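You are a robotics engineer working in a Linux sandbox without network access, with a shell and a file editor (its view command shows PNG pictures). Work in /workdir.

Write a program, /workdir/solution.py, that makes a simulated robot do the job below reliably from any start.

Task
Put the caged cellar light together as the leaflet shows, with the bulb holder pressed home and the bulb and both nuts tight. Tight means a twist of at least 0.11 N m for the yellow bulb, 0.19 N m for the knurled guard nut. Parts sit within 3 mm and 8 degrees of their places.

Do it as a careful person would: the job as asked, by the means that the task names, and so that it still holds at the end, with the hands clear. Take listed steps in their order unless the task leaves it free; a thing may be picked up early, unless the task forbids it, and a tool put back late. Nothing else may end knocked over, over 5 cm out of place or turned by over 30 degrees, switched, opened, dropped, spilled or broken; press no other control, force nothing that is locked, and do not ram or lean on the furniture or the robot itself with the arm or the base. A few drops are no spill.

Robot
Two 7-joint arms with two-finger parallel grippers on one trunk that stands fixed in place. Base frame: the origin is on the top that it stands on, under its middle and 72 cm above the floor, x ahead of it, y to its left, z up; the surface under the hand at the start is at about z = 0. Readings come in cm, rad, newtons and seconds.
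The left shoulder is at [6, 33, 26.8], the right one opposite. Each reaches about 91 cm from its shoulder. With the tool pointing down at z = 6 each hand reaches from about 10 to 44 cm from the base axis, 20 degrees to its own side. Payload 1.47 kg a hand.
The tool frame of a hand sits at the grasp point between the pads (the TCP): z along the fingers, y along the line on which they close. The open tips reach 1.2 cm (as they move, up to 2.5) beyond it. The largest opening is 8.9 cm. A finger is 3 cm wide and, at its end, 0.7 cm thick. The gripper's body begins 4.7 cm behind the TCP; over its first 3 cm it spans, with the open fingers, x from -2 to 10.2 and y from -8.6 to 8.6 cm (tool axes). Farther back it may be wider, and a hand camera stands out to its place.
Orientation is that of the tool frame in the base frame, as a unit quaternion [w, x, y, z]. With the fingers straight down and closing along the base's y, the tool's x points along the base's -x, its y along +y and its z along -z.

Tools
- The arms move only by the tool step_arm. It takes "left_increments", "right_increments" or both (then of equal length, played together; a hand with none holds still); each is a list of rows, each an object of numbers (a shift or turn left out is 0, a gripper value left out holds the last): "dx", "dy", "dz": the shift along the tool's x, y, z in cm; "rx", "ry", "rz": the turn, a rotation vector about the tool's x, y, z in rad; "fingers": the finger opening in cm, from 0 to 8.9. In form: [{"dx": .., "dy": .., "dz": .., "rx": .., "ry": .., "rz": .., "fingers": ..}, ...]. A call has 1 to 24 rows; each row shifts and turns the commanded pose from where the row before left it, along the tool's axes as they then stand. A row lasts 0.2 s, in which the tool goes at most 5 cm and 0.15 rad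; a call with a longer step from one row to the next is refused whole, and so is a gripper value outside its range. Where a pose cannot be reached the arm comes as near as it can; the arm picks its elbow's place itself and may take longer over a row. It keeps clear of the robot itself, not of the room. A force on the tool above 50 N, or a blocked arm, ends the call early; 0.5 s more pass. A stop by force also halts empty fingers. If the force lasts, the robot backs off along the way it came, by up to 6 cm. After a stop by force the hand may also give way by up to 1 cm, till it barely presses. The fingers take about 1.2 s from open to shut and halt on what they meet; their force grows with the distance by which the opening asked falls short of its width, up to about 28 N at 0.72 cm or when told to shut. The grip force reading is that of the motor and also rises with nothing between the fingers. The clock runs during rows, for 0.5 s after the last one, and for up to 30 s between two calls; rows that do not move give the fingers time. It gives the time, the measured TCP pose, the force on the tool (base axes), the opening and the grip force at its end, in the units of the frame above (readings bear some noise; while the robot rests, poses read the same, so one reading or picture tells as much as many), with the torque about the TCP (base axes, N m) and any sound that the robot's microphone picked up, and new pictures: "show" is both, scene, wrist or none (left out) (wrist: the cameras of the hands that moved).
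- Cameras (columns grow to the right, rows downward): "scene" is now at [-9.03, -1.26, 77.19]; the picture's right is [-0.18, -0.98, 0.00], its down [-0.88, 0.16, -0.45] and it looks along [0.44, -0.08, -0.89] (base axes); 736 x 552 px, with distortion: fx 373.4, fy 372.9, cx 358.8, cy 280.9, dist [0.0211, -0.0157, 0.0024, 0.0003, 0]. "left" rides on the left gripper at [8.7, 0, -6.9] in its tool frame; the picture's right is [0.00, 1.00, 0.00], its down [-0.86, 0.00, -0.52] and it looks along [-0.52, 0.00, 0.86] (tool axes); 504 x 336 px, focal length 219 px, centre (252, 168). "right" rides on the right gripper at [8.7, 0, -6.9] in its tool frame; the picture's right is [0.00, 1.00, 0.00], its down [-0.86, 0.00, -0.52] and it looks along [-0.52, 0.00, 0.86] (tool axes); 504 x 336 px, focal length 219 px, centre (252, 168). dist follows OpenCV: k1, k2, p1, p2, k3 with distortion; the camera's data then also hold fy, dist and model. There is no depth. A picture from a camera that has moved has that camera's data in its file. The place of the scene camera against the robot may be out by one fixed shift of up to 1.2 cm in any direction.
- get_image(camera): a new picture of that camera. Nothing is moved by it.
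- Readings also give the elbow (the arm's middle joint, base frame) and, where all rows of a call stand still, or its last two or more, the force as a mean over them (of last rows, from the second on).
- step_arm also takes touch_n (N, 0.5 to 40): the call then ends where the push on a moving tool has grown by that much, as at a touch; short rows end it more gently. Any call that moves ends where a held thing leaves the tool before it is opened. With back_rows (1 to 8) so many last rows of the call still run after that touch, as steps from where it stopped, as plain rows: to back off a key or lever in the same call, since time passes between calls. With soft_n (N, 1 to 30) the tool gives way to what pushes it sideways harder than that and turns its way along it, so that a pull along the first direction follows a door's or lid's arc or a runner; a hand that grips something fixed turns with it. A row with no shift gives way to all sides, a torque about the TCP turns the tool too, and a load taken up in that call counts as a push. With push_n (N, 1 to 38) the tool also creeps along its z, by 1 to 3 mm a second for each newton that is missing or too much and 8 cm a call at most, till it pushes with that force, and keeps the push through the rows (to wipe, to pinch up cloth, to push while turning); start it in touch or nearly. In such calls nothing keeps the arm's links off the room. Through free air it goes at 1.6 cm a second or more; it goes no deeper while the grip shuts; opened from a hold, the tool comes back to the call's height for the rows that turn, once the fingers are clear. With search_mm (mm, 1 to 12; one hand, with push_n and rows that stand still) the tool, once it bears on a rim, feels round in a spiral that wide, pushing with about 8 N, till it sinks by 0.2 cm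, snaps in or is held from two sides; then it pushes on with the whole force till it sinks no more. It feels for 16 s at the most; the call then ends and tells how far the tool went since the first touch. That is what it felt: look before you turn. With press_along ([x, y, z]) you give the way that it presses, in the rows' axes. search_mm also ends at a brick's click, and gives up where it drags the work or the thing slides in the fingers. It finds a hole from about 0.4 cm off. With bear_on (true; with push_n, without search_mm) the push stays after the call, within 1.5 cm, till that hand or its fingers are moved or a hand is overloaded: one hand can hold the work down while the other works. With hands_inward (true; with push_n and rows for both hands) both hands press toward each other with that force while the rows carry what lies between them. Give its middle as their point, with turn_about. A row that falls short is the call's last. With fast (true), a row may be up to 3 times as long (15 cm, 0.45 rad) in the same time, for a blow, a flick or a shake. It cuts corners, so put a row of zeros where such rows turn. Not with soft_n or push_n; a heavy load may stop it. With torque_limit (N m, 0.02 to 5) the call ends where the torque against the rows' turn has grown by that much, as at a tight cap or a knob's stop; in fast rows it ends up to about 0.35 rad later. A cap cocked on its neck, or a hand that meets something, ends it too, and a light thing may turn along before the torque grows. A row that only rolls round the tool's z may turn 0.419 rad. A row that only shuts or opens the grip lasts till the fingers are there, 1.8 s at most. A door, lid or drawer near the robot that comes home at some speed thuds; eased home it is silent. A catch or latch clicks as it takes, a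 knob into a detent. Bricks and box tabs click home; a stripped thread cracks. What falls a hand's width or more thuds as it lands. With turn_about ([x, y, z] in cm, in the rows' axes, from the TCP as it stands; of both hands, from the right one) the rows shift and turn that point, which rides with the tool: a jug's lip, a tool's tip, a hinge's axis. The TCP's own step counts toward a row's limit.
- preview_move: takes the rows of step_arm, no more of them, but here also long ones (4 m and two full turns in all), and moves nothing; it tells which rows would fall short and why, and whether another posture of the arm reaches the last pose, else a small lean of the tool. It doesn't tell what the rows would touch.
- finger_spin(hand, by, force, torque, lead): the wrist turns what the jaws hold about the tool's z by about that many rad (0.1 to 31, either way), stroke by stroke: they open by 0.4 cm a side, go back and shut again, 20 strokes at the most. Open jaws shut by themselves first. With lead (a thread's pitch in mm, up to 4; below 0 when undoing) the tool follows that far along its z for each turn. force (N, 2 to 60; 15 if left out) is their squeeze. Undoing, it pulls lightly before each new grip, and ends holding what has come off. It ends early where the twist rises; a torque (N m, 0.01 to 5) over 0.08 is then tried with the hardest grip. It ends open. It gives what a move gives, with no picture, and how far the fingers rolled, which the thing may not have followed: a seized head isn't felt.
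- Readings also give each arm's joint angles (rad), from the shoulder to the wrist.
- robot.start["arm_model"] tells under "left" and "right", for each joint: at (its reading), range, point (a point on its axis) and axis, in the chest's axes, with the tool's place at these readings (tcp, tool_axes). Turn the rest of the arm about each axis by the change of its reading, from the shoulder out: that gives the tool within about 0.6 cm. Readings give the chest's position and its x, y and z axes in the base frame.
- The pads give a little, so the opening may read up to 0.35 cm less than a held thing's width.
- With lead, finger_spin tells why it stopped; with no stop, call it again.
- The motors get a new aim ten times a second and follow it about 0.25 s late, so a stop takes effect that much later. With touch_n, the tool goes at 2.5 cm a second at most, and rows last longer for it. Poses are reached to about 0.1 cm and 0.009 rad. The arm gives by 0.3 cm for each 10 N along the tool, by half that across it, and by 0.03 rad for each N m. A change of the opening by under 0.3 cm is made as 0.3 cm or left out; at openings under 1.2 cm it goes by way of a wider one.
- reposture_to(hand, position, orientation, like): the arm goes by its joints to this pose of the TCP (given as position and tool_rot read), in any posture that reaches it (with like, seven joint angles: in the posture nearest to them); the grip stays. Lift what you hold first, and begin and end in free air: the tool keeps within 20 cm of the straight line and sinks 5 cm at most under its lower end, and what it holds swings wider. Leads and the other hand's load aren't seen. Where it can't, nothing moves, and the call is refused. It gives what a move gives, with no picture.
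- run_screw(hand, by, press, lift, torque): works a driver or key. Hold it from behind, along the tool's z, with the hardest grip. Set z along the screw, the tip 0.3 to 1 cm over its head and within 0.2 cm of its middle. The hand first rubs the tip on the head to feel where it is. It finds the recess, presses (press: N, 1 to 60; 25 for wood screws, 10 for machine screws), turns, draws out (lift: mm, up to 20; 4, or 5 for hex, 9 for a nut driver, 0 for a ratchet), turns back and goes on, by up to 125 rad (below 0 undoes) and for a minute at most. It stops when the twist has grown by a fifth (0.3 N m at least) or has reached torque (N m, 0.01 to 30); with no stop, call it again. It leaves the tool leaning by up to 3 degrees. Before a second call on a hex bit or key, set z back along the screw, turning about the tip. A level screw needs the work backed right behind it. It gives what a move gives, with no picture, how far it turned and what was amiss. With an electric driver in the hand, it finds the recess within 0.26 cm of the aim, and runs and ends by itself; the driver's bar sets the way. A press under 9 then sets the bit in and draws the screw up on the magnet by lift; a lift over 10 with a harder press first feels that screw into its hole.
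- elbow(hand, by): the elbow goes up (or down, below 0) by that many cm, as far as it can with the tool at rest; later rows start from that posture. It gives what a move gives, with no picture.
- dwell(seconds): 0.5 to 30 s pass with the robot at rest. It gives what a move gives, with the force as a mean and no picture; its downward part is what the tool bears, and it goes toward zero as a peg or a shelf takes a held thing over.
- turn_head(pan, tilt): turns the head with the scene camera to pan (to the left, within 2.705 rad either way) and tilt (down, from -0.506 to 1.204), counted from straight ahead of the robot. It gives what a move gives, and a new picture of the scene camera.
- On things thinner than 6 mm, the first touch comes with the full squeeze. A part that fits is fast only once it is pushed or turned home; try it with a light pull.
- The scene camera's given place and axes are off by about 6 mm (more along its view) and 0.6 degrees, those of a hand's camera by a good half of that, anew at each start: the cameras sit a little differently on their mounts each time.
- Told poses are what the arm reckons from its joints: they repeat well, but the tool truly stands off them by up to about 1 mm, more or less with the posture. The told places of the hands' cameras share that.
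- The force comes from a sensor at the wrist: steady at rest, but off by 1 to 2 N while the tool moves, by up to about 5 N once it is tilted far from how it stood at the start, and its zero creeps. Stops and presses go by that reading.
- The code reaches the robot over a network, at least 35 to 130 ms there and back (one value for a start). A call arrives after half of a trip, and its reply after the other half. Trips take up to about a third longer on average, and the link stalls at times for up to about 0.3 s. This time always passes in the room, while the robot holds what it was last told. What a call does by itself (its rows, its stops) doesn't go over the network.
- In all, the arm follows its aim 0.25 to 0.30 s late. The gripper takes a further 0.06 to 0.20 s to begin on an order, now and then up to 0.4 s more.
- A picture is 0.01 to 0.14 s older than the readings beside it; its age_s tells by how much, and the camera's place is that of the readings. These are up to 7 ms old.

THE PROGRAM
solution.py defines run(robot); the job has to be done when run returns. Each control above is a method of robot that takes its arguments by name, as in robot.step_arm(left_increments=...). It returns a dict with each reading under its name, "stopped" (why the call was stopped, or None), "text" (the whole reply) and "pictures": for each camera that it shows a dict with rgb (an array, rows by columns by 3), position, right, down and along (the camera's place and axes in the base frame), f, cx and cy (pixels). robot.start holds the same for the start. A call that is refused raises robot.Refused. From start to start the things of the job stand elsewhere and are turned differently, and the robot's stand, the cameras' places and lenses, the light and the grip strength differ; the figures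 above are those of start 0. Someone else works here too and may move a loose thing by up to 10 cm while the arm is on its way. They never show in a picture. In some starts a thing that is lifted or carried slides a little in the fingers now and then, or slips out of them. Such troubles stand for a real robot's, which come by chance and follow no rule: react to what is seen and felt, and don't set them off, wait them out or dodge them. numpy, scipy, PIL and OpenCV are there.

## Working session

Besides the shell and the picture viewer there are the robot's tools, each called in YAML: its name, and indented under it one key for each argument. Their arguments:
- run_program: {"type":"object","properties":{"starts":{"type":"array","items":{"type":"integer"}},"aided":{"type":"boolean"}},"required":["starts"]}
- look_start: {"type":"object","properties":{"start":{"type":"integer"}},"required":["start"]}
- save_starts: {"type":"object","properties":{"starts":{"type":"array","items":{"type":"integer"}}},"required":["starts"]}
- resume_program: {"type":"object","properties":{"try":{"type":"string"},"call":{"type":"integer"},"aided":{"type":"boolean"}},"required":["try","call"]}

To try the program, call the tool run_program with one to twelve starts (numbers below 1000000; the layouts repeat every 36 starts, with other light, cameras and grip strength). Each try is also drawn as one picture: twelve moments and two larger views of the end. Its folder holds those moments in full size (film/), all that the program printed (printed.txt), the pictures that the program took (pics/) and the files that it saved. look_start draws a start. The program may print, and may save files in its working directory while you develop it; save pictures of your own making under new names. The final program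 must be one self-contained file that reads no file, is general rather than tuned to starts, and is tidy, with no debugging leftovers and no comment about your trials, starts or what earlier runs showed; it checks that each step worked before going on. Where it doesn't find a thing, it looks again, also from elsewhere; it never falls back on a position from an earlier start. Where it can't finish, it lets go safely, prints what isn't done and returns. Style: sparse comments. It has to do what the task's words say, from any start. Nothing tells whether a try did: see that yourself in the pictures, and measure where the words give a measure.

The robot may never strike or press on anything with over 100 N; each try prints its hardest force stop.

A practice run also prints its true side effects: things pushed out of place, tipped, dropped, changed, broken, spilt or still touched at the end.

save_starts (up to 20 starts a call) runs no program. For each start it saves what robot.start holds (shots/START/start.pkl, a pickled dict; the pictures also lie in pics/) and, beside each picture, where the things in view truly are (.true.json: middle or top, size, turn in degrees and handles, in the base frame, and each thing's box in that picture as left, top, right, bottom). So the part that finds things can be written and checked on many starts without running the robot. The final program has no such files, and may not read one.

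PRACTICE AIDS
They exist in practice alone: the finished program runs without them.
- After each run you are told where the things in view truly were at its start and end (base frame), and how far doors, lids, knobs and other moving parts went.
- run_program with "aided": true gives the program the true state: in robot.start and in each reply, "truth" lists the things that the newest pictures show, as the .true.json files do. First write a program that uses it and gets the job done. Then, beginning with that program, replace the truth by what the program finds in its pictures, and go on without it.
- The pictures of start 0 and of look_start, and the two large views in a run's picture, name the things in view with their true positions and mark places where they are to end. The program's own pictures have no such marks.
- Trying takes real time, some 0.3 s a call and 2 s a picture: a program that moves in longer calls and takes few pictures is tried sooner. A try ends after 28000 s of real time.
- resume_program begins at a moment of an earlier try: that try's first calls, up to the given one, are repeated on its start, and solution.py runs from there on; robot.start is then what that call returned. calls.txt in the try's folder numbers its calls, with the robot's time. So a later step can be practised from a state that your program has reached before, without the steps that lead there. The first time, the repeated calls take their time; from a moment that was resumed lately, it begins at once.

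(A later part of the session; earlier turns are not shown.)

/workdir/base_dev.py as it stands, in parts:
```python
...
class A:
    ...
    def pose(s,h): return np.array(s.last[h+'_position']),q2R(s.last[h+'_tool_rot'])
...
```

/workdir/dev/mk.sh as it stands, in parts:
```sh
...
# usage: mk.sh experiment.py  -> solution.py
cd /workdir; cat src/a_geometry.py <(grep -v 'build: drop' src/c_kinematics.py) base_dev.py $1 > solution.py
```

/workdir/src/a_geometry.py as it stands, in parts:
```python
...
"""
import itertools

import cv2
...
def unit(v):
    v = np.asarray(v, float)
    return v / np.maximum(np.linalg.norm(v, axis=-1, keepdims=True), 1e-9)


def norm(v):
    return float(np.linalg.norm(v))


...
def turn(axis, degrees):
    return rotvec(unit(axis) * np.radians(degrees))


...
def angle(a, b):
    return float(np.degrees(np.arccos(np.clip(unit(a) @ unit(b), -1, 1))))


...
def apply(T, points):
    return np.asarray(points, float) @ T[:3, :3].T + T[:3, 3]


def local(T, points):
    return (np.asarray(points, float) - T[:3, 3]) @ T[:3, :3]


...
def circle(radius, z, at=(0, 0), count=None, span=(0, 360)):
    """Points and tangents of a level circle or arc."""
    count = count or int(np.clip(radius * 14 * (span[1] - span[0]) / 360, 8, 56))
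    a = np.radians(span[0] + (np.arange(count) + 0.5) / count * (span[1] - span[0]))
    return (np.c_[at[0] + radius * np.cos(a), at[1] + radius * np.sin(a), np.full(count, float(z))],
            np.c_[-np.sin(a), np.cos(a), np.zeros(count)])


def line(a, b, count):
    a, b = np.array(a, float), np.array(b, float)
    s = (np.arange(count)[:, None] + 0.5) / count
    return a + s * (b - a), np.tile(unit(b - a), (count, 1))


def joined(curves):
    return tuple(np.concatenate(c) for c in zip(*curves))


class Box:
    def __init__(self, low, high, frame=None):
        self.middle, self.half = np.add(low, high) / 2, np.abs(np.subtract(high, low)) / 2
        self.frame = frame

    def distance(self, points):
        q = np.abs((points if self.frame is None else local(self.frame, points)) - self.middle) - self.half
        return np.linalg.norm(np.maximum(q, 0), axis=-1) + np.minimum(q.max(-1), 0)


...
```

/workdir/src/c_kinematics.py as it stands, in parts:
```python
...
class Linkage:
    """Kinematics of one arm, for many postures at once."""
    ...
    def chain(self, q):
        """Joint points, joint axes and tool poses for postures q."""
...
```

View /workdir/start0/pics/000_scene.png

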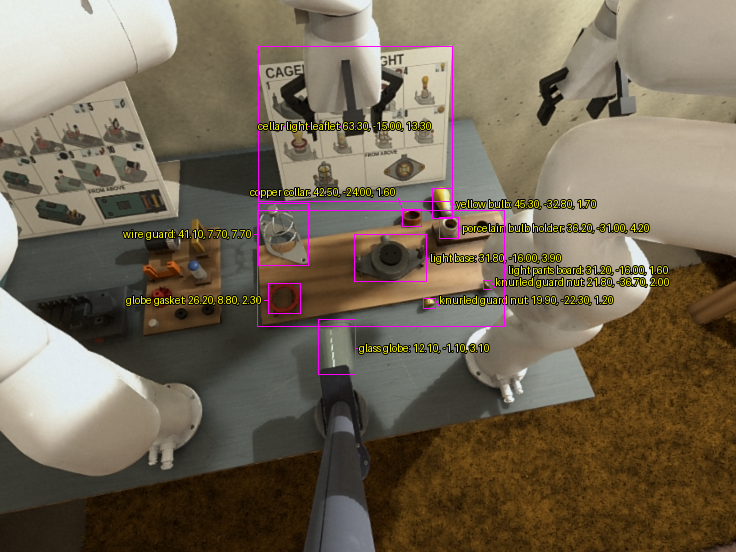

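```bash
cd /workdir; cat tab.py; ls shots/0 shots/0/pics; python3 - <<'E'
import json
j=json.load(open('shots/0/pics/'+sorted(__import__('os').listdir('shots/0/pics'))[-1]))
print(str(j)[:2500])
E
cat dev/fit_base.py | head -60; cat dev/fit_parts.py | head -70
```

```text
import json,glob,collections
T=collections.defaultdict(list)
for s in range(36):
    seen={}
    for c in ['scene','left','right']:
        try: d=json.load(open(f'shots/{s}/pics/000_{c}.true.json'))
        except: continue
        for t in d['things']:
            k=(t['name'],tuple(t['centre']))
            seen.setdefault(k,[t,[]])[1].append(c[0])
    for (n,_),(t,cs) in seen.items(): T[n].append((s,t,cs))
for n,l in T.items():
    print(n,l[0][1]['size'])
    for s,t,cs in l: print('  ',s,t['centre'],t['size'],'yaw',t['yaw'],'tilt',t['tilt'],t['foot_top_z'],''.join(cs), {k:v for k,v in t.items() if k not in('name','centre','size','yaw','tilt','foot_top_z','box')} or '')
shots/0:
pics
start.pkl

shots/0/pics:
000_left.json
000_left.png
000_left.true.json
000_right.json
000_right.png
000_right.true.json
000_scene.json
000_scene.png
000_scene.true.json
{'time_s': 0.0, 'things': [{'name': 'copper collar', 'centre': [42.5, -24.0, 1.6], 'size': [4.7, 4.7, 1.6], 'yaw': 64.0, 'tilt': 21, 'foot_top_z': [-0.3, 3.4], 'box': [402, 209, 421, 226]}, {'name': 'globe gasket', 'centre': [26.2, 8.8, 2.3], 'size': [6.8, 6.8, 0.5], 'yaw': -90.0, 'tilt': 0, 'foot_top_z': [2.0, 2.5], 'box': [268, 283, 300, 313]}, {'name': 'glass globe', 'centre': [12.1, -1.1, 3.1], 'size': [7.0, 7.0, 11.2], 'yaw': 92.0, 'tilt': 93, 'foot_top_z': [-2.0, 8.3], 'box': [318, 319, 355, 374]}, {'name': 'wire guard', 'centre': [41.1, 7.7, 7.7], 'size': [16.6, 8.2, 13.0], 'yaw': -144.0, 'tilt': 0, 'foot_top_z': [1.2, 14.2], 'box': [258, 203, 308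, 265]}, {'name': 'porcelain bulb holder', 'centre': [36.2, -31.0, 4.2], 'size': [4.3, 4.3, 4.1], 'yaw': -90.0, 'tilt': 0, 'foot_top_z': [2.1, 6.2], 'box': [439, 217, 458, 238]}, {'name': 'yellow bulb', 'centre': [45.3, -32.8, 1.7], 'size': [4.2, 4.2, 8.3], 'yaw': 125.0, 'tilt': 83, 'foot_top_z': [-1.2, 4.7], 'box': [432, 188, 452, 218]}, {'name': 'knurled guard nut', 'centre': [21.8, -36.7, 2.0], 'size': [2.4, 2.4, 1.5], 'yaw': -56.0, 'tilt': 0, 'foot_top_z': [1.2, 2.7], 'box': [483, 280, 491, 289]}, {'name': 'knurled guard nut', 'centre': [19.9, -22.3, 1.2], 'size': [2.4, 2.4, 1.5], 'yaw': 94.0, 'tilt': 90, 'foot_top_z': [-0.3, 2.6], 'box': [423, 298, 435, 308]}, {'name': 'light base', 'centre': [31.8, -16.0, 3.9], 'size': [16.8, 10.8, 5.4], 'yaw': -90.0, 'tilt': 0, 'foot_top_z': [1.2, 6.6], 'box': [354, 234, 426, 281]}, {'name': 'light parts board', 'centre': [31.2, -16.0, 1.6], 'size': [60.0, 20.0, 3.2], 'yaw': -90.0, 'tilt': 0, 'foot_top_z': [0.0, 3.2], 'box': [257, 210, 504, 326]}, {'name': 'cellar light leaflet', 'centre': [63.3, -15.0, 13.3], 'size': [42.0, 19.3, 26.5], 'yaw': -91.0, 'tilt': 0, 'foot_top_z': [0.0, 26.5], 'box': [258, 46, 452, 201]}]}
from fitlib import *
import pickle
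def diamond(big,small,reach,z):
    a=np.degrees(np.arcsin((big-small)/reach)); cs=[]
    for sg in(1,-1):
        cs.append(circle(small,z,(0,sg*reach),6,(a,180-a) if sg>0 else (180+a,360-a)))
        cs.append(circle(big,z,(0,0),8,(-a,a) if sg>0 else (180-a,180+a)))
        for sx in(1,-1):
            d=np.array([sx*np.cos(np.radians(a)),sg*np.sin(np.radians(a)),0])
            cs.append(line(big*d+(0,0,z),small*d+(0,sg*reach,z),10))
    return cs
def hull(cs): return cv2.convexHull(joined(cs)[0][:,:2].astype(np.float32))[:,0].astype(float)
def build(p):
    body=Turned([(0,1.4),(p['R'],1.4),(p['R'],p['zc']),(p['Rt'],p['zt']),(p['Rs'],p['zt']),(p['Rs'],p['zs']),(0,p['zs'])])
    posts=[Turned([(0,1.4),(p['rp'],1.4),(p['rp'],p['zp']),(p['rs'],p['zp']),(p['rs'],p['zst']-0.3),(p['rs']-0.15,p['zst']),(0,p['zst'])],(0,s*p['ys'])) for s in(1,-1)]
    dm=diamond(p['Rb'],p['rb'],p['ys'],p['zb'])
    cs=[circle(p['rh'],p['zs'],(0,s*p['yh']),8) for s in(1,-1)]+dm
    base=Shape([body,*posts,Plate(hull(dm),1.2,p['zb'])],cs)
    L,W,h=p['L'],p['W'],1.2
    cs=[line((-W,-L,h),(-W,L,h),60),line((W,-L,h),(W,L,h),60),line((-W,-L,h),(W,-L,h),20),line((-W,L,h),(W,L,h),20)]
    x0,x1,y0,y1,z=p['x0'],p['x1'],p['y0'],p['y1'],3.2
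    cs+=[line((x0,y0,z),(x0,y1,z),16),line((x1,y0,z),(x1,y1,z),16),line((x0,y0,z),(x1,y0,z),6),line((x0,y1,z),(x1,y1,z),6),circle(p['rk'],z,(p['xk'],p['yk']))]
    board=Shape([Box((-W,-L,0),(W,L,h)),Box((x0,y0,0),(x1,y1,z))],cs)
    holder=Shape([Turned([(0,0),(p['hf'],0),(p['hf'],p['hfz']),(p['hb'],p['hfz']),(p['hb'],p['hz']),(p['hi'],p['hz']),(p['hi'],p['hd']),(0,p['hd'])])])
    gask=Shape([Turned([(p['gi'],0),(p['go'],0),(p['go'],0.5),(p['gi'],0.5)])])
    T=pose((p['x'],p['y'],0))
    return [(base,T,1),(board,T,1),(holder,T@pose((5,-15,3.2)),1),(gask,T@pose((-5,p['gy'],2.0)),1)]
if __name__=='__main__':
    F=[f'/workdir/runs/004_start0/pics/{n:03d}_left.png' for n in(10,11,12,13,16,18,19)]+[f'/workdir/runs/005_start0/pics/{n:03d}_left.png' for n in(10,11,13,14,15,21,22,25,29)]+[f'/workdir/runs/005_start0/pics/{n:03d}_right.png' for n in(33,34,35,37,38,41)]
    views=[V(f) for f in F]
    p=dict(x=31.2,y=-16,R=4.3,zc=4.0,Rt=3.9,zt=4.3,Rs=2.3,zs=5.7,rp=0.7,zp=5.2,rs=0.33,zst=6.6,ys=7.2,Rb=4.8,rb=1.2,zb=1.7,rh=0.25,yh=0.9,L=30,W=10,x0=2,x1=8,y0=-27,y1=-12,rk=1.35,xk=5,yk=-23,hf=2.15,hfz=0.6,hb=1.8,hz=3.0,hi=1.35,hd=1.0,gi=2.7,go=3.4,gy=24.8)
    p,cams=fit(build,p,[],views,(10,8,6,5),freecam=True)
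    p,cams=fit(build,p,[k for k in p if k not in('x','y')],views,(6,5,4,3,3,2,2),cams,True)
    pickle.dump((p,cams),open('/tmp/base.pkl','wb'))
    overlay(build(p),[views[i] for i in(1,9,10,20)],'/tmp/m1.png',2,760,(31.2,-16,4),9)
from fitlib import *
import pickle
from fit_base import diamond,hull
_,cams=pickle.load(open('/tmp/base.pkl','rb'))
def L(r,*ns): return [V(f'/workdir/runs/{r}_start0/pics/{n:03d}_left.png') for n in ns]
def Rr(r,*ns): return [V(f'/workdir/runs/{r}_start0/pics/{n:03d}_right.png') for n in ns]
def TT(p,h): return pose((p['x'],p['y'],p['z']),turn(Z,np.degrees(p['az']))@turn(Y,np.degrees(p['ti'])))@pose((0,0,-h/2))
PS=['x','y','z','az','ti']
outs=[]
def go(build,p,views,free,name,reach=(8,6,5,4),pick=(0,1),ps=PS):
    p,_=fit(build,p,ps,views,reach,cams)
    p,_=fit(build,p,ps+free,views,(4,3,3,2,2,2),cams)
    overlay(build(p),[views[i] for i in pick],f'/tmp/{name}.png',2,380); outs.append(cv2.imread(f'/tmp/{name}.png'))
def bulb(p):
    pr=[(0,0),(p['r0'],0),(p['rc'],p['z0']),(p['rc'],2.3),(p['r1'],2.6),(p['r2'],3.2),(p['r3'],3.9),(p['r4'],4.6),(p['r5'],5.3)]
    pr+=[(p['R']*np.cos(a),p['zc']+p['Rz']*np.sin(a)) for a in np.radians(np.arange(0,89,12))]+[(0,p['zc']+p['Rz'])]
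    return [(Shape([Turned(pr,spacing=3)],[circle(p['rc']+.03,p['zg'],count=20)]),TT(p,8.3),1)]
go(bulb,dict(x=45.3,y=-32.8,z=1.7,az=0.,ti=1.45,r0=.6,rc=1.28,z0=.5,r1=1.32,r2=1.4,r3=1.6,r4=1.85,r5=2.0,R=2.1,zc=6.2,Rz=2.1,zg=2.2),Rr('005',37,35,33,34)+L('004',10,12,13),['r0','z0','rc','r1','r2','r3','r4','r5','R','Rz','zg'],'bulb')
def collar(p): return [(Shape([Turned([(p['ri'],0),(p['ro'],0),(p['ro'],p['h']),(p['ri'],p['h'])],spacing=3)]),TT(p,1.6),1)]
go(collar,dict(x=42.5,y=-24,z=1.6,az=0.,ti=0.37,ri=1.85,ro=2.35,h=1.6),Rr('005',38,35,37)+L('004',10,13),['ri','ro','h'],'collar')
def nut(p): return [(Shape([Turned([(p['ri'],0),(p['rb'],0),(p['rb'],p['zb']),(p['ro'],p['zb']),(p['ro'],1.5),(p['ri'],1.5)],spacing=3)]),TT(p,1.5),1)]
go(nut,dict(x=19.9,y=-22.3,z=1.2,az=3.14,ti=1.57,ri=.3,rb=.7,zb=.5,ro=1.2),Rr('005',41,42)+L('005',14),['rb','zb','ro'],'nut',(4,3,3),(0,2))
def globe(p):
    pr=[(0,0),(p['rf'],0),(p['rf'],p['zf']),(p['r'],p['zf'])]+[(p['r']-p['a']+p['a']*np.cos(a),p['H']-p['b']+p['b']*np.sin(a)) for a in np.radians(np.arange(0,91,15))]+[(0,p['H'])]
    return [(Shape([Turned(pr,spacing=0.6)],clear=True),TT(p,11.2),1)]
go(globe,dict(x=12.1,y=-1.1,z=3.1,az=3.14,ti=1.62,rf=3.5,zf=.6,r=3.0,a=2.8,b=2.8,H=11.2),L('005',25,26,29,22)+L('004',18,19)+Rr('005',41),['rf','zf','r','a','b'],'globe')
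def guard(p):
    dm=diamond(p['Rb'],p['rb'],p['ys'],p['t'])
    cs=dm+[circle(p['ri'],p['t'],count=30)]+[circle(p['rh'],p['t'],(0,s*p['ys']),8) for s in(1,-1)]
    knob=Turned([(0,p['zk']),(p['rk'],p['zk']),(p['rk'],13),(0,13)],spacing=3)
    return [(Shape([knob],cs),pose((p['x'],p['y'],1.2),turn(Z,np.degrees(p['az']))),1)]
go(guard,dict(x=41.1,y=7.7,az=np.radians(-54),Rb=4.1,rb=1.1,ys=7.2,t=.3,ri=3.15,rh=.4,zk=11.6,rk=1.1),L('005',21,22,18,19)+L('004',16,18),['Rb','rb','ys','t','ri','rh','zk','rk'],'guard',ps=['x','y','az'])
mont.mont(outs,'/tmp/m1.png',2)
```

```bash
cd /workdir; cat > /tmp/t.py <<'E'
import sys,pickle; sys.path.insert(0,'src')
from c_kinematics import *
np.set_printoptions(precision=2,suppress=True,linewidth=150)
for s in range(36):
    st=pickle.load(open(f'shots/{s}/start.pkl','rb'))
    if s<12: print(s,st['left_position'],st['left_tool_rot'],st['right_position'],st['right_tool_rot'],st['head pan, tilt'])
st=pickle.load(open('shots/0/start.pkl','rb'))
print(st.keys()); print({k:(v if k!='rgb' else v.shape) for k,v in st['pictures']['left'].items()}); print({k:(v if k!='rgb' else v.shape) for k,v in st['pictures']['scene'].items()})
for h in('left','right'):
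    K=Linkage(st['arm_model'][h],pose(st['chest position']))
    print(K.range.T)
    P,A,T=K.chain(np.zeros(7)); print(P[0].T,A[0].T,T[0],sep='\n')
E
python3 /tmp/t.py
```

```text
0 [38.36, -7.73, 35.38] [0.0, 0.0, 1.0, 0.0] [41.3, -49.45, 29.47] [0.0, -0.001, 1.0, 0.0] [-0.178, 1.105]
1 [39.11, -1.88, 36.24] [0.0, 0.0, 1.0, 0.0] [39.18, -40.98, 27.61] [0.001, 0.0, 1.0, 0.0] [-0.159, 1.019]
2 [38.88, -4.54, 28.18] [0.0, 0.0, 1.0, 0.0] [41.87, -48.46, 28.37] [0.0, -0.002, 1.0, 0.0] [-0.227, 1.07]
3 [37.2, 12.14, 32.75] [0.0, 0.0, 1.0, 0.0] [37.2, -27.53, 29.97] [0.0, 0.0, 1.0, 0.0] [-0.068, 1.037]
4 [38.71, -6.0, 30.01] [0.0, 0.0, 1.0, 0.0] [6.87, -73.09, 28.43] [0.001, -0.001, 1.0, -0.001] [-0.304, 1.105]
5 [38.69, -6.18, 30.56] [0.0, 0.0, 1.0, 0.0] [38.37, -51.4, 34.27] [0.002, 0.002, 1.0, 0.0] [-0.278, 1.126]
6 [38.98, -4.08, 30.91] [0.0, 0.0, 1.0, 0.0] [37.96, -52.8, 31.37] [0.0, 0.0, 1.0, 0.0] [-0.176, 1.091]
7 [38.86, -4.61, 32.53] [0.0, 0.0, 1.0, 0.0] [41.57, -47.06, 28.42] [0.001, 0.003, 1.0, 0.002] [-0.138, 1.054]
8 [39.02, 4.06, 32.22] [0.0, 0.002, 1.0, 0.002] [35.51, -29.66, 36.39] [0.001, -0.001, 1.0, 0.0] [-0.058, 1.068]
9 [38.46, -7.25, 36.8] [0.001, 0.0, 1.0, 0.0] [18.63, -70.97, 27.94] [0.0, 0.0, 1.0, 0.0] [-0.346, 1.089]
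10 [46.29, -1.69, 31.84] [0.0, 0.0, 1.0, 0.0] [46.36, -38.67, 26.79] [0.0, 0.0, 1.0, 0.0] [-0.182, 1.105]
11 [38.62, -6.65, 32.31] [0.0, -0.001, 1.0, -0.001] [34.57, -42.89, 34.58] [-0.001, -0.001, 1.0, 0.001] [-0.169, 1.1]
dict_keys(['stopped', 'text', 't', 'left_position', 'left_tool_rot', 'left_ft_force', 'left_wrist_torque', 'left_width', 'left_grasp_force', 'left_joint angles', 'left_elbow', 'right_position', 'right_tool_rot', 'right_ft_force', 'right_wrist_torque', 'right_width', 'right_grasp_force', 'right_joint angles', 'right_elbow', 'chest position', 'chest axes', 'head pan, tilt', 'pictures', 'arm_model'])
{'position': array([29.64, -7.75, 42.35]), 'right': array([0., 1., 0.]), 'down': array([ 0.86, -0.  ,  0.52]), 'along': array([ 0.52,  0.  , -0.86]), 'f': 218.9, 'cx': 252.0, 'cy': 168.0, 'age_s': 0.038, 'rgb': (336, 504, 3)}
{'position': array([-9.03, -1.26, 77.19]), 'right': array([-0.18, -0.98,  0.  ]), 'down': array([-0.88,  0.16, -0.45]), 'along': array([ 0.44, -0.08, -0.89]), 'f': 373.4, 'cx': 358.8, 'cy': 280.9, 'fy': 372.9, 'dist': array([ 0.02, -0.02,  0.  ,  0.  ,  0.  ]), 'model': 'radial', 'age_s': 0.048, 'rgb': (552, 736, 3)}
[[-3.05 -2.02 -3.05 -0.05 -3.05 -1.66 -3.05]
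 [ 3.05  2.06  3.05  3.16  3.05  3.11  3.05]]
[[  6.     6.     6.    11.25   3.5    3.5   -4.1 ]
 [ 33.    33.    33.    33.    33.    33.    33.  ]
 [ 26.79  26.79  56.09  56.09  90.35  90.35 100.05]]
[[ 0.  0. -0.  0. -0.  0. -0.]
 [ 0.  1.  0.  1. -0.  1. -0.]
 [-1.  0. -1. -0. -1. -0. -1.]]
[[ -1.    -0.     0.    -4.1 ]
 [  0.    -1.     0.    33.  ]
 [  0.     0.     1.   115.03]
 [  0.     0.     0.     1.  ]]
[[-3.05 -2.02 -3.05 -0.05 -3.05 -1.66 -3.05]
 [ 3.05  2.06  3.05  3.16  3.05  3.11  3.05]]
[[  6.     6.     6.    11.25   3.5    3.5   -4.11]
 [-33.   -33.   -33.   -33.   -33.01 -33.01 -33.  ]
 [ 26.79  26.79  56.09  56.09  90.34  90.34 100.05]]
[[ 0.  0.  0.  0.  0.  0.  0.]
 [ 0.  1. -0.  1. -0.  1. -0.]
 [ 1.  0.  1.  0.  1.  0.  1.]]
[[ -1.    -0.     0.    -4.1 ]
 [  0.    -1.    -0.   -33.01]
 [  0.    -0.     1.   115.03]
 [  0.     0.     0.     1.  ]]
```

```bash
cd /workdir; python3 tab.py | awk '/^glass globe|^yellow bulb|^wire guard/{p=1} /^porcelain|^knurled|^light|^cellar|^globe gasket|^copper/{p=0} p' | sed 's/\[7.0, 7.0, 11.2\]//; s/\[4.2, 4.2, 8.3\]//; s/\[16.6, 8.2, 13.0\]//' | cut -c1-62 | paste - - | head -70
```

```text
glass globe 	   0 [12.1, -1.1, 3.1]  yaw 92.0 tilt 93 [-2.0, 8.3] slr 
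   1 [45.3, -5.6, 6.1]  yaw -144.0 tilt 10 [-0.3, 12.5] slr 	   2 [16.5, -1.7, 5.6]  yaw 8.0 tilt 0 [0.0, 11.2] slr 
   3 [39.7, 17.8, 6.8]  yaw -91.0 tilt 0 [1.2, 12.4] slr 	   4 [16.8, 6.3, 5.6]  yaw -16.0 tilt 0 [0.0, 11.2] slr 
   5 [22.6, 3.2, 6.8]  yaw -17.0 tilt 0 [1.2, 12.4] slr 	   6 [12.0, -15.7, 6.1]  yaw 9.0 tilt 10 [-0.1, 12.4] slr 
   7 [17.6, -24.1, 6.2]  yaw 4.0 tilt 11 [0.0, 12.4] slr 	   8 [21.2, 9.0, 6.8]  yaw -90.0 tilt 0 [1.2, 12.4] slr 
   9 [22.2, 4.2, 6.8]  yaw -28.0 tilt 0 [1.2, 12.4] slr 	   10 [39.8, -7.8, 6.2]  yaw -167.0 tilt 12 [-0.1, 12.5] slr 
   11 [12.2, -15.0, 3.2]  yaw -93.0 tilt 93 [-1.5, 8.0] slr 	   12 [12.4, 0.0, 5.6]  yaw 160.0 tilt 0 [0.0, 11.2] slr 
   13 [16.9, 6.5, 5.6]  yaw 13.0 tilt 0 [0.0, 11.2] slr 	   14 [12.7, -14.6, 5.6]  yaw -34.0 tilt 0 [0.0, 11.2] slr 
   15 [12.1, -11.7, 3.1]  yaw -80.0 tilt 93 [-2.0, 8.3] slr 	   16 [39.9, -4.4, 6.2]  yaw -150.0 tilt 11 [-0.2, 12.6] slr 
   17 [12.3, 1.1, 3.1]  yaw 81.0 tilt 93 [-1.3, 7.6] slr 	   18 [12.2, -1.4, 3.1]  yaw 82.0 tilt 93 [-2.0, 8.3] slr 
   19 [17.1, -14.7, 6.1]  yaw 156.0 tilt 10 [-0.2, 12.5] slr 	   20 [17.4, -4.0, 5.6]  yaw -42.0 tilt 0 [0.0, 11.2] slr 
   21 [16.4, -1.9, 5.6]  yaw 15.0 tilt 0 [0.0, 11.2] slr 	   22 [8.0, 7.8, 3.1]  yaw -75.0 tilt 93 [-1.3, 7.6] slr 
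   23 [11.7, 0.7, 3.2]  yaw -70.0 tilt 93 [-1.7, 8.2] slr 	   24 [21.2, 9.0, 6.8]  yaw -90.0 tilt 0 [1.2, 12.4] slr 
   25 [13.3, -4.2, 3.1]  yaw 88.0 tilt 93 [-1.3, 7.6] slr 	   26 [11.7, 12.0, 5.6]  yaw 98.0 tilt 0 [0.0, 11.2] slr 
   27 [17.1, -5.5, 6.1]  yaw 164.0 tilt 11 [-0.2, 12.4] slr 	   28 [7.7, 7.8, 3.1]  yaw -88.0 tilt 93 [-1.3, 7.6] slr 
   29 [12.2, -11.0, 3.1]  yaw -80.0 tilt 93 [-2.0, 8.3] slr 	   30 [16.8, -2.2, 5.6]  yaw -150.0 tilt 0 [0.0, 11.2] slr 
   31 [12.6, -13.3, 3.1]  yaw -83.0 tilt 93 [-1.3, 7.6] slr 	   32 [17.3, -7.5, 6.2]  yaw -108.0 tilt 11 [-0.2, 12.5] slr 
   33 [17.5, -11.0, 6.2]  yaw 149.0 tilt 11 [-0.3, 12.6] slr 	   34 [46.1, -21.2, 5.6]  yaw 6.0 tilt 0 [0.0, 11.2] slr 
   35 [18.1, -5.7, 6.2]  yaw -100.0 tilt 13 [-0.1, 12.6] slr 	wire guard 
   0 [41.1, 7.7, 7.7]  yaw -144.0 tilt 0 [1.2, 14.2] slr 	   1 [40.5, 13.8, 7.7]  yaw 94.0 tilt 0 [1.2, 14.2] slr 
   2 [43.3, 10.8, 7.4]  yaw -136.0 tilt 9 [-0.4, 15.3] slr 	   3 [45.5, -0.5, 6.5]  yaw 71.0 tilt 0 [0.0, 13.0] slr 
   4 [37.7, 0.8, 7.7]  yaw 76.0 tilt 0 [1.2, 14.2] slr 	   5 [38.6, 12.2, 7.7]  yaw 78.0 tilt 0 [1.2, 14.2] slr 
   6 [41.0, 8.4, 7.0]  yaw -66.0 tilt 9 [-0.5, 14.5] slr 	   7 [40.5, 14.8, 7.7]  yaw 158.0 tilt 0 [1.2, 14.2] slr 
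   8 [37.8, 14.8, 7.5]  yaw 40.0 tilt 10 [-0.4, 15.5] slr 	   9 [18.0, -16.5, 7.2]  yaw 90.0 tilt 12 [0.0, 14.4] slr 
   10 [40.2, 14.0, 7.1]  yaw -108.0 tilt 10 [-0.4, 14.6] slr 	   11 [41.1, 6.7, 7.7]  yaw -12.0 tilt 0 [1.2, 14.2] slr 
   12 [38.3, 11.6, 7.5]  yaw 149.0 tilt 8 [-0.3, 15.2] slr 	   13 [42.6, 16.8, 7.3]  yaw -56.0 tilt 14 [-0.5, 15.1] slr 
   14 [35.6, 16.2, 7.7]  yaw 37.0 tilt 0 [1.2, 14.2] slr 	   15 [45.4, 2.6, 7.1]  yaw 94.0 tilt 10 [-0.1, 14.3] slr 
   16 [38.1, 12.9, 7.5]  yaw 41.0 tilt 9 [-0.4, 15.4] slr 	   17 [40.3, 18.3, 7.4]  yaw 175.0 tilt 11 [-0.5, 15.4] slr 
   18 [40.8, 9.7, 7.7]  yaw -133.0 tilt 0 [1.2, 14.2] slr 	   19 [44.6, 14.6, 7.2]  yaw 66.0 tilt 11 [-0.6, 14.9] slr 
   20 [37.2, 14.6, 7.7]  yaw 82.0 tilt 0 [1.2, 14.2] slr 	   21 [36.0, 9.0, 7.7]  yaw -90.0 tilt 0 [1.2, 14.2] slr 
   22 [37.7, 18.2, 7.6]  yaw -165.0 tilt 8 [-0.1, 15.2] slr 	   23 [36.0, 9.0, 7.7]  yaw -90.0 tilt 0 [1.2, 14.2] slr 
   24 [37.8, 17.6, 7.5]  yaw 176.0 tilt 8 [0.0, 15.1] slr 	   25 [43.8, 13.4, 7.4]  yaw -172.0 tilt 7 [-0.1, 14.9] slr 
   26 [33.2, 18.3, 7.7]  yaw 89.0 tilt 0 [1.2, 14.2] slr 	   27 [38.1, 5.8, 7.7]  yaw -90.0 tilt 0 [1.2, 14.2] slr 
   28 [38.2, 16.2, 7.4]  yaw 96.0 tilt 16 [-0.3, 15.0] slr 	   29 [37.3, 11.6, 7.7]  yaw -104.0 tilt 0 [1.2, 14.2] slr 
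   30 [36.0, 9.0, 7.7]  yaw -90.0 tilt 0 [1.2, 14.2] slr 	   31 [43.4, 7.4, 7.3]  yaw 99.0 tilt 15 [-0.3, 15.0] slr 
   32 [43.4, 10.8, 7.3]  yaw 91.0 tilt 15 [0.0, 14.7] slr 	   33 [42.8, 10.3, 7.5]  yaw -152.0 tilt 8 [-0.3, 15.3] slr 
   34 [44.4, -4.8, 7.2]  yaw -120.0 tilt 10 [-0.5, 15.0] slr 	   35 [43.7, 15.4, 7.4]  yaw 37.0 tilt 8 [-0.3, 15.1] slr 
yellow bulb 	   0 [45.3, -32.8, 1.7]  yaw 125.0 tilt 83 [-1.2, 4.7] slr 
   1 [42.9, -40.5, 1.7]  yaw -60.0 tilt 83 [-1.2, 4.7] slr 	   2 [49.0, -3.5, 1.8]  yaw -125.0 tilt 82 [-0.9, 4.5] slr 
   3 [48.6, -20.1, 1.8]  yaw 130.0 tilt 82 [-1.2, 4.8] slr 	   4 [31.7, -47.1, 3.0]  yaw -55.0 tilt 82 [0.3, 5.7] slr 
   5 [14.6, -2.4, 1.8]  yaw 63.0 tilt 82 [-1.1, 4.7] slr 	   6 [26.2, -37.6, 3.0]  yaw 160.0 tilt 82 [0.0, 6.0] slr 
   7 [30.2, -33.7, 3.0]  yaw -26.0 tilt 82 [-0.4, 6.4] slr 	   8 [18.5, -22.2, 2.9]  yaw 73.0 tilt 83 [0.0, 5.9] slr 
   9 [28.2, -37.1, 3.0]  yaw 168.0 tilt 82 [-0.5, 6.5] slr 	   10 [41.7, -22.1, 1.8]  yaw -20.0 tilt 82 [-1.2, 4.8] slr 
   11 [48.1, -21.5, 1.8]  yaw 40.0 tilt 82 [-1.2, 4.8] slr 	   12 [41.0, -31.0, 1.8]  yaw 6.0 tilt 82 [-1.7, 5.3] slr 
   13 [19.6, -34.9, 2.3]  yaw -128.0 tilt 97 [-0.6, 5.3] slr 	   14 [34.8, -35.2, 2.8]  yaw 5.0 tilt 78 [-0.1, 5.8] slr 
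   15 [42.4, -38.8, 2.5]  yaw 7.0 tilt 69 [-1.4, 6.5] slr 	   16 [16.5, -35.0, 2.8]  yaw -132.0 tilt 76 [-0.5, 6.2] slr 
   17 [22.3, -8.6, 2.9]  yaw -29.0 tilt 84 [0.1, 5.7] slr 	   18 [42.8, -40.1, 2.3]  yaw -46.0 tilt 96 [-0.8, 5.4] slr 
   19 [47.5, -10.6, 1.8]  yaw 75.0 tilt 82 [-1.2, 4.7] slr 	   20 [43.3, -3.5, 2.3]  yaw 12.0 tilt 95 [-0.2, 4.8] slr 
   21 [43.1, -37.7, 1.7]  yaw 40.0 tilt 83 [-1.2, 4.7] slr 	   22 [12.4, -7.0, 1.8]  yaw 101.0 tilt 82 [-1.4, 5.0] slr 
   23 [12.3, -17.6, 1.8]  yaw 109.0 tilt 82 [-1.7, 5.3] slr 	   24 [35.7, -13.9, 3.0]  yaw 93.0 tilt 82 [0.4, 5.6] slr 
   25 [42.7, -4.9, 2.3]  yaw 60.0 tilt 97 [-1.1, 5.8] slr 	   26 [39.8, -28.0, 1.7]  yaw 81.0 tilt 83 [-1.2, 4.7] slr 
   28 [14.4, -24.5, 2.3]  yaw -177.0 tilt 96 [-0.3, 4.9] slr 	   29 [51.5, -9.2, 1.8]  yaw 160.0 tilt 82 [-0.9, 4.5] slr 
   30 [19.1, -22.5, 2.3]  yaw 167.0 tilt 95 [-0.2, 4.8] slr 	   31 [48.5, -12.2, 1.8]  yaw 45.0 tilt 82 [-1.2, 4.8] slr 
   32 [19.0, -37.4, 2.2]  yaw 154.0 tilt 95 [-0.6, 5.1] slr 	   33 [27.7, -44.1, 3.0]  yaw -66.0 tilt 82 [-0.4, 6.4] slr 
   34 [46.1, -31.6, 1.8]  yaw 4.0 tilt 82 [-1.6, 5.2] slr 	   35 [11.2, -9.2, 1.8]  yaw 110.0 tilt 82 [-1.7, 5.3] slr 
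```

```bash
cd /workdir; python3 - <<'E'
s=open('src/a_geometry.py').read()
i=s.index('class Box:')
s=s[:i].replace('import itertools\n','import functools\nimport itertools\n')+'''def corners(low, high):
    return np.array(list(itertools.product(*zip(low, high))), float)


def chord(low, high, starts, ways):
    """From how far to how far each ray runs inside a box."""
    ways = np.where(np.abs(ways) < 1e-9, 1e-9, ways)
    a, b = (low - starts) / ways, (high - starts) / ways
    return np.minimum(a, b).max(-1), np.maximum(a, b).min(-1)


def box_distance(low, high, points):
    q = np.maximum(low - points, points - high)
    out = np.maximum(q, 0)
    inside = np.maximum(np.maximum(q[..., 0], q[..., 1]), q[..., 2])
    return np.sqrt(np.einsum('...i,...i', out, out)) + np.minimum(inside, 0)


class Body:
    def hides(self, points, ways, lengths):
        """Which rays from these points pass through the body."""
        near, far = chord(self.low, self.high, points, ways)
        near, far = np.maximum(near, 0.15), np.minimum(far, lengths)
        hit = near < far
        if hit.any():
            along = near[hit, None] + (far - near)[hit, None] * np.linspace(0, 1, 28) ** 1.4
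            hit[hit] = self.distance(points[hit, None] + along[..., None] * ways[hit, None]).min(1) < -0.04
        return hit


class Box(Body):
    def __init__(self, a, b, frame=np.eye(4)):
        self.first, self.last, self.frame = np.minimum(a, b), np.maximum(a, b), frame
        self.corners = apply(frame, corners(a, b))
        self.low, self.high = self.corners.min(0), self.corners.max(0)

    def distance(self, points):
        return box_distance(self.first, self.last, local(self.frame, points))

    def hides(self, points, ways, lengths):
        near, far = chord(self.first + 0.03, self.last - 0.03, local(self.frame, points), ways @ self.frame[:3, :3])
        return np.maximum(near, 0) < np.minimum(far, lengths)

    def skin(self, spacing):
        counts = np.ceil((self.last - self.first) / spacing).astype(int)
        grid = np.array(list(itertools.product(*(np.linspace(0, 1, n + 1) for n in counts))))
        return apply(self.frame, self.first + grid[(grid % 1 == 0).any(1)] * (self.last - self.first))


class Outline:
    """Signed distance to a plane polygon, kept as a table."""
    CELL = 0.04

    def __init__(self, polygon):
        self.low = polygon.min(0) - 3
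        size = ((polygon.max(0) + 3 - self.low) / self.CELL).astype(int) + 1
        mask = np.zeros(size[::-1], np.uint8)
        cv2.fillPoly(mask, [np.round((polygon - self.low) / self.CELL * 16).astype(np.int32)], 1, shift=4)
        outside, inside = (cv2.distanceTransform(m, cv2.DIST_L2, cv2.DIST_MASK_PRECISE) for m in (1 - mask, mask))
        self.table = (outside - np.maximum(inside - 1, 0)) * self.CELL

    def distance(self, u, v):
        u, v = (u - self.low[0]) / self.CELL, (v - self.low[1]) / self.CELL
        i, j = np.clip(u, 0, self.table.shape[1] - 1), np.clip(v, 0, self.table.shape[0] - 1)
        return self.table[(j + 0.5).astype(int), (i + 0.5).astype(int)] + np.hypot(u - i, v - j) * self.CELL


class Plate(Body):
    def __init__(self, polygon, bottom, top):
        self.outline = Outline(polygon)
        self.low, self.high = np.r_[polygon.min(0), bottom], np.r_[polygon.max(0), top]

    def distance(self, points):
        across = self.outline.distance(points[..., 0], points[..., 1])
        along = np.maximum(self.low[2] - points[..., 2], points[..., 2] - self.high[2])
        return np.hypot(np.maximum(across, 0), np.maximum(along, 0)) + np.minimum(np.maximum(across, along), 0)


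class Turned(Body):
    """A body of revolution. Its (radius, z) profile runs outward below and inward on top."""

    def __init__(self, profile, at=(0, 0), spacing=0.45):
        self.profile = p = np.array(profile, float)
        self.at, radius = np.array([*at, 0.0]), p[:, 0].max()
        self.low, self.high = self.at + (-radius, -radius, p[:, 1].min()), self.at + (radius, radius, p[:, 1].max())
        solid = p[0, 0] == 0
        self.outline = Outline(np.r_[p, p[::-1] * (-1, 1)] if solid else p)
        ends = p[1:] if solid else np.roll(p, -1, 0)
        sides = ends - p[:len(ends)]
        flanks = []
        for start, side in zip(p, sides):
            if side[1] > 1e-6:
                count = max(1, round(norm(side) / spacing))
                flanks += [(*(start + side * (k + 0.5) / count), *unit(side)) for k in range(count)]
        self.flanks = np.array(flanks)
        self.rims = [circle(*p[k], at) for k in range(len(sides))
                     if p[k, 0] > 0 and angle(sides[k - 1], sides[k]) > 35]

    def distance(self, points):
        q = points - self.at
        return self.outline.distance(np.hypot(q[..., 0], q[..., 1]), q[..., 2])

    def limbs(self, eye):
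        """Points and tangents where the flanks turn away from the eye."""
        e = eye - self.at
        r, z, dr, dz = np.tile(self.flanks, (2, 1)).T
        cosine = (r + dr / dz * (e[2] - z)) / max(np.hypot(e[0], e[1]), 1e-6)
        a = np.arctan2(e[1], e[0]) + np.repeat([1, -1], len(self.flanks)) * np.arccos(np.clip(cosine, -1, 1))
        c, s, real = np.cos(a), np.sin(a), np.abs(cosine) < 1
        points = np.c_[r * c, r * s, z]
        return (points + self.at)[real], unit(np.cross(np.c_[dz * c, dz * s, -dr], points - e))[real]


class Wires:
    def __init__(self, curves, radius):
        (self.points, self.tangents), self.radius = joined(curves), radius

    def limbs(self, eye):
        side = self.radius * unit(np.cross(self.tangents, self.points - eye))
        return np.r_[self.points + side, self.points - side], np.tile(self.tangents, (2, 1))


class Shape:
    """Bodies that are seen, bodies that only take up room, and further edges to recognise it by."""

    def __init__(self, bodies=(), hull=(), curves=(), wires=(), clear=False):
        self.bodies, self.opaque = [*bodies, *hull], [] if clear else bodies
        self.low, self.high = np.min([b.low for b in self.bodies], 0), np.max([b.high for b in self.bodies], 0)
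        self.middle = (self.low + self.high) / 2
        turned = [b for b in bodies if isinstance(b, Turned)]
        self.round = [*turned, *wires]
        self.curves = [*curves, *(rim for b in turned for rim in b.rims)]

    def distance(self, points):
        return np.minimum.reduce([b.distance(points) for b in self.bodies])

    def edges(self, eye):
        return joined([*self.curves, *(b.limbs(eye) for b in self.round)])

    @functools.cached_property
    def skin(self):
        """Points on the outside."""
        points = []
        for body in self.bodies:
            if isinstance(body, Turned):
                rings = np.r_[body.profile, body.flanks[::3, :2]]
                points += [circle(r, z, body.at[:2], 12)[0] for r, z in rings if r > 0]
        return np.concatenate(points + [c[0] for c in self.curves])


class Thing:
    def __init__(self, shape, T=None):
        self.shape, self.T = shape, T

    @property
    def middle(self):
        return apply(self.T, self.shape.middle)

    @property
    def axis(self):
        return self.T[:3, 2]

    def distance(self, points, within):
        """Distance of each point; beyond `within` only a lower bound."""
        p = local(self.T, points)
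        d = box_distance(self.shape.low, self.shape.high, p)
        near = d < within
        if near.any():
            d[near] = self.shape.distance(p[near])
        return d

    def hides(self, points, eye):
        points, eye = local(self.T, points), local(self.T, eye)
        ways, lengths = unit(eye - points), np.linalg.norm(eye - points, axis=1)
        near, far = chord(self.shape.low, self.shape.high, points, ways)
        hidden, through = np.zeros(len(points), bool), np.maximum(near, 0) < np.minimum(far, lengths)
        if through.any():
            for body in self.shape.opaque:
                hidden[through] |= body.hides(points[through], ways[through], lengths[through])
        return hidden
'''
open('src/a_geometry.py','w').write(s)
E
cat > src/b_models.py <<'E'
from a_geometry import *  # build: drop


def rod(radius, bottom, top, at=(0, 0)):
    return Turned([(0, bottom), (radius, bottom), (radius, top), (0, top)], at)


def ring(inner, outer, height):
    return Turned([(inner, 0), (outer, 0), (outer, height), (inner, height)])


def dome(radius, z):
    return [(radius * np.cos(a), z + radius * np.sin(a)) for a in np.radians(np.arange(0, 90, 12))] + [(0, z + radius)]


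def frame_lines(low, high, z):
    points = [(low[0], low[1], z), (high[0], low[1], z), (high[0], high[1], z), (low[0], high[1], z)]
    return [line(a, b, int(norm(np.subtract(a, b)) / 1.2)) for a, b in zip(points, points[1:] + points[:1])]


def diamond(big, small, bottom, top):
    """The plate of the base or the guard, and its upper edge."""
    a = np.degrees(np.arcsin((big - small) / STUD))
    edge = []
    for side, half in ((1, 0), (-1, 180)):
        edge += [circle(small, top, (0, side * STUD), 6, (half + a, half + 180 - a)),
                 circle(big, top, (0, 0), 8, (half - a, half + a))]
        for way in (1, -1):
            out = np.array([way * np.cos(np.radians(a)), side * np.sin(np.radians(a)), 0])
            edge.append(line(big * out + (0, 0, top), small * out + (0, side * STUD, top), 10))
    polygon = cv2.convexHull(joined(edge)[0][:, :2].astype(np.float32))[:, 0].astype(float)
    return Plate(polygon, bottom, top), edge


def base_shape():
    plate, edge = diamond(4.8, 1.2, 1.2, 1.87)
    body = Turned([(0, 1.4), (4.3, 1.4), (4.3, 4.0), (4.1, 4.22), (2.47, 4.22), (2.47, 5.5), (0, 5.5)])
    post = [(0, 1.4), (0.7, 1.4), (0.7, 5.15), (0.3, 5.15), (0.3, 6.3), (0.15, 6.6), (0, 6.6)]
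    posts = [Turned(post, (0, y)) for y in (STUD, -STUD)]
    holes = [circle(0.24, 5.5, (0, y)) for y in (PIN, -PIN)]
    return Shape([plate, body, *posts, Box((3, -1, 1.8), (6, 1, 3.8))], curves=edge + holes)


def board_shape():
    rack = (2.2, -27), (7.8, -12)
    rails = [Box((-8.8, y - 0.4, 1), (-1.2, y + 0.4, 2)) for y in (22.9, 26.7)]
    return Shape([Box((-10, -30, 0), (10, 30, BOARD_TOP)), Box((*rack[0], 1), (*rack[1], 3.2))], rails,
                 frame_lines((-10, -30), (10, 30), BOARD_TOP) + frame_lines(*rack, 3.2) + [circle(1.4, 3.2, (5, -23.5))])


def guard_shape():
    plate, edge = diamond(4.1, 1.1, 0, 0.4)
    holes = [circle(3.13, 0.4, count=30)] + [circle(0.37, 0.4, (0, y)) for y in (STUD, -STUD)]
    bow = [(3.6, 0.5), (3.6, 9.3), (3.3, 10.5), (2.2, 11.45), (1.1, 11.5)]
    wires = [circle(3.55, z, count=24) for z in (4.0, 8.1)]
    for a in (45, 135, 225, 315):
        points = [turn(Z, a) @ (r, 0, z) for r, z in bow]
        wires += [line(p, q, round(norm(q - p) / 0.9)) for p, q in zip(points, points[1:])]
    cage = Turned([(0, 0.1), (3.75, 0.1), (3.75, 9.4), (3.45, 10.6), (2.3, 11.6), (0, 11.6)])
    return Shape([plate, rod(1.1, 11.4, 13)], [cage], edge + holes, [Wires(wires, 0.13)])


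def leaflet_shape(front=-9.7, back=9.7):
    lean = pose((-9.7, 0, 0), turn(Y, np.degrees(np.arctan2(15.4, 26.5))))
    sheet = Box((0, -21, 0), (0.5, 21, 30.65), lean)
    a, b, c, d = apply(lean, [(0, -21, 0), (0, 21, 0), (0, 21, 30.65), (0, -21, 30.65)])
    return Shape([sheet], [Box((0.5, -21, -6), (16, 21, 24), lean), Box((4, -21, 0), (9.7, 21, 25))],
                 [line(a, b, 30), line(b, c, 24), line(c, d, 30), line(d, a, 24)])


def finger_tip(width):
    """How far the fingers reach beyond the TCP."""
    return np.sqrt(5.5 ** 2 - (width / 2 - 0.89) ** 2) - 3.0


@functools.lru_cache(None)
def hand_model(width):
    """The gripper's shape, points on it and the room that each point should keep."""
    half, tip = width / 2, finger_tip(width)
    pieces = [(Box((-2.1, -5.4, -7.7), (3.5, 5.4, -4.7)), 1.5, 0.5),
              (Box((-3.7, -4.6, -15), (3.7, 4.6, -8.2)), 2.0, 0.6),
              (Box((-5.6, -2, -12.3), (-3.2, 2, -8)), 1.5, 0.4),
              (Box((7.5, -1.8, -10.3), (11, 1.8, -6.3)), 1.4, 0.8),
              (Box((3.5, -1.4, -13), (8, 1.4, -9)), 2.0, 0.6)]
    for side in (1, -1):
        pieces += [(Box((-1.5, side * half, tip - 0.7), (1.5, side * (half + 0.7), tip)), 0.75, 0.1),
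                   (Box((-1.5, side * half, tip - 4.2), (1.5, side * (half + 1.4), tip - 0.9)), 1.0, 0.15),
                   (Box((-1.1, side * (half + 0.4), tip - 5.4), (1.1, side * (half + 2.6), tip - 4.2)), 1.2, 0.3),
                   (Box((-1.1, side * (half + 0.8), -9), (1.1, side * (half + 4.2), tip - 5.6)), 1.7, 0.3)]
    skins = [box.skin(spacing) for box, spacing, _ in pieces]
    boxes = [box for box, _, _ in pieces]
    return (Shape(boxes[:3] + boxes[5:], boxes[3:5]), np.concatenate(skins),
            np.concatenate([np.full(len(skin), room) for skin, (_, _, room) in zip(skins, pieces)]))


def hand(width):
    return hand_model(round(float(np.clip(width, 0, OPEN)), 1))


OPEN = 8.9
STUD = 7.2
PIN = 0.9
BOARD_TOP = 1.2

BASE = base_shape()
BOARD = board_shape()
LEAFLET = leaflet_shape()
GUARD = guard_shape()
HOLDER = Shape([Turned([(0, 0), (2.15, 0), (2.15, 0.8), (1.8, 0.8), (1.8, 3), (1.35, 3), (1.35, 0.87), (0, 0.87)]),
                rod(0.2, -1.1, 0.1, (0, PIN)), rod(0.2, -1.1, 0.1, (0, -PIN))])
COLLAR = Shape([ring(1.84, 2.35, 1.6)])
BULB = Shape([Turned([(0, 0), (0.5, 0), (1.28, 0.4), (1.28, 2.2), (1.35, 3.2), (1.55, 3.9), (1.75, 4.6), (2.03, 5.3),
                      *dome(2.1, 6.2)])], curves=[circle(1.31, 2.15)])
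GASKET = Shape([ring(2.6, 3.4, 0.5)])
GLOBE = Shape([Turned([(0, 0), (3.5, 0), (3.5, 0.6), (3.0, 0.6), *dome(3.0, 8.2)], spacing=0.6)], clear=True)
NUT = Shape([Turned([(0.3, 0), (0.75, 0), (0.75, 0.5), (1.2, 0.5), (1.2, 1.5), (0.3, 1.5)], spacing=0.3)])

MAST = Shape([rod(5.7, 0, 7), Box((-8, -2.9, 0), (8, 2.9, 10.5)), Box((-16, -3.5, 0), (3.5, 3.5, 66))],
             [Box((-22, -12, 64), (4, 12, 95))])
TABLE = Shape(hull=[Box((-200, -200, -50), (200, 200, 0))])
SURROUNDINGS = Shape(hull=[Box((42, -200, 0), (90, 200, 200)), Box((-10, 38, 0), (20, 120, 9.5)),
                           Box((20, 42, 0), (50, 120, 29))])
E
python3 -c "
import sys; sys.path.insert(0,'src')
from b_models import *
print(len(hand(8.9)[1]),len(hand(2.4)[1]),finger_tip(8.87),finger_tip(2.4),[len(s.skin) for s in (GUARD,BULB,GLOBE,NUT,HOLDER)])"
```

```text
650 670 1.2051129592437828 2.4912566867703427 [348, 311, 368, 164, 358]
```

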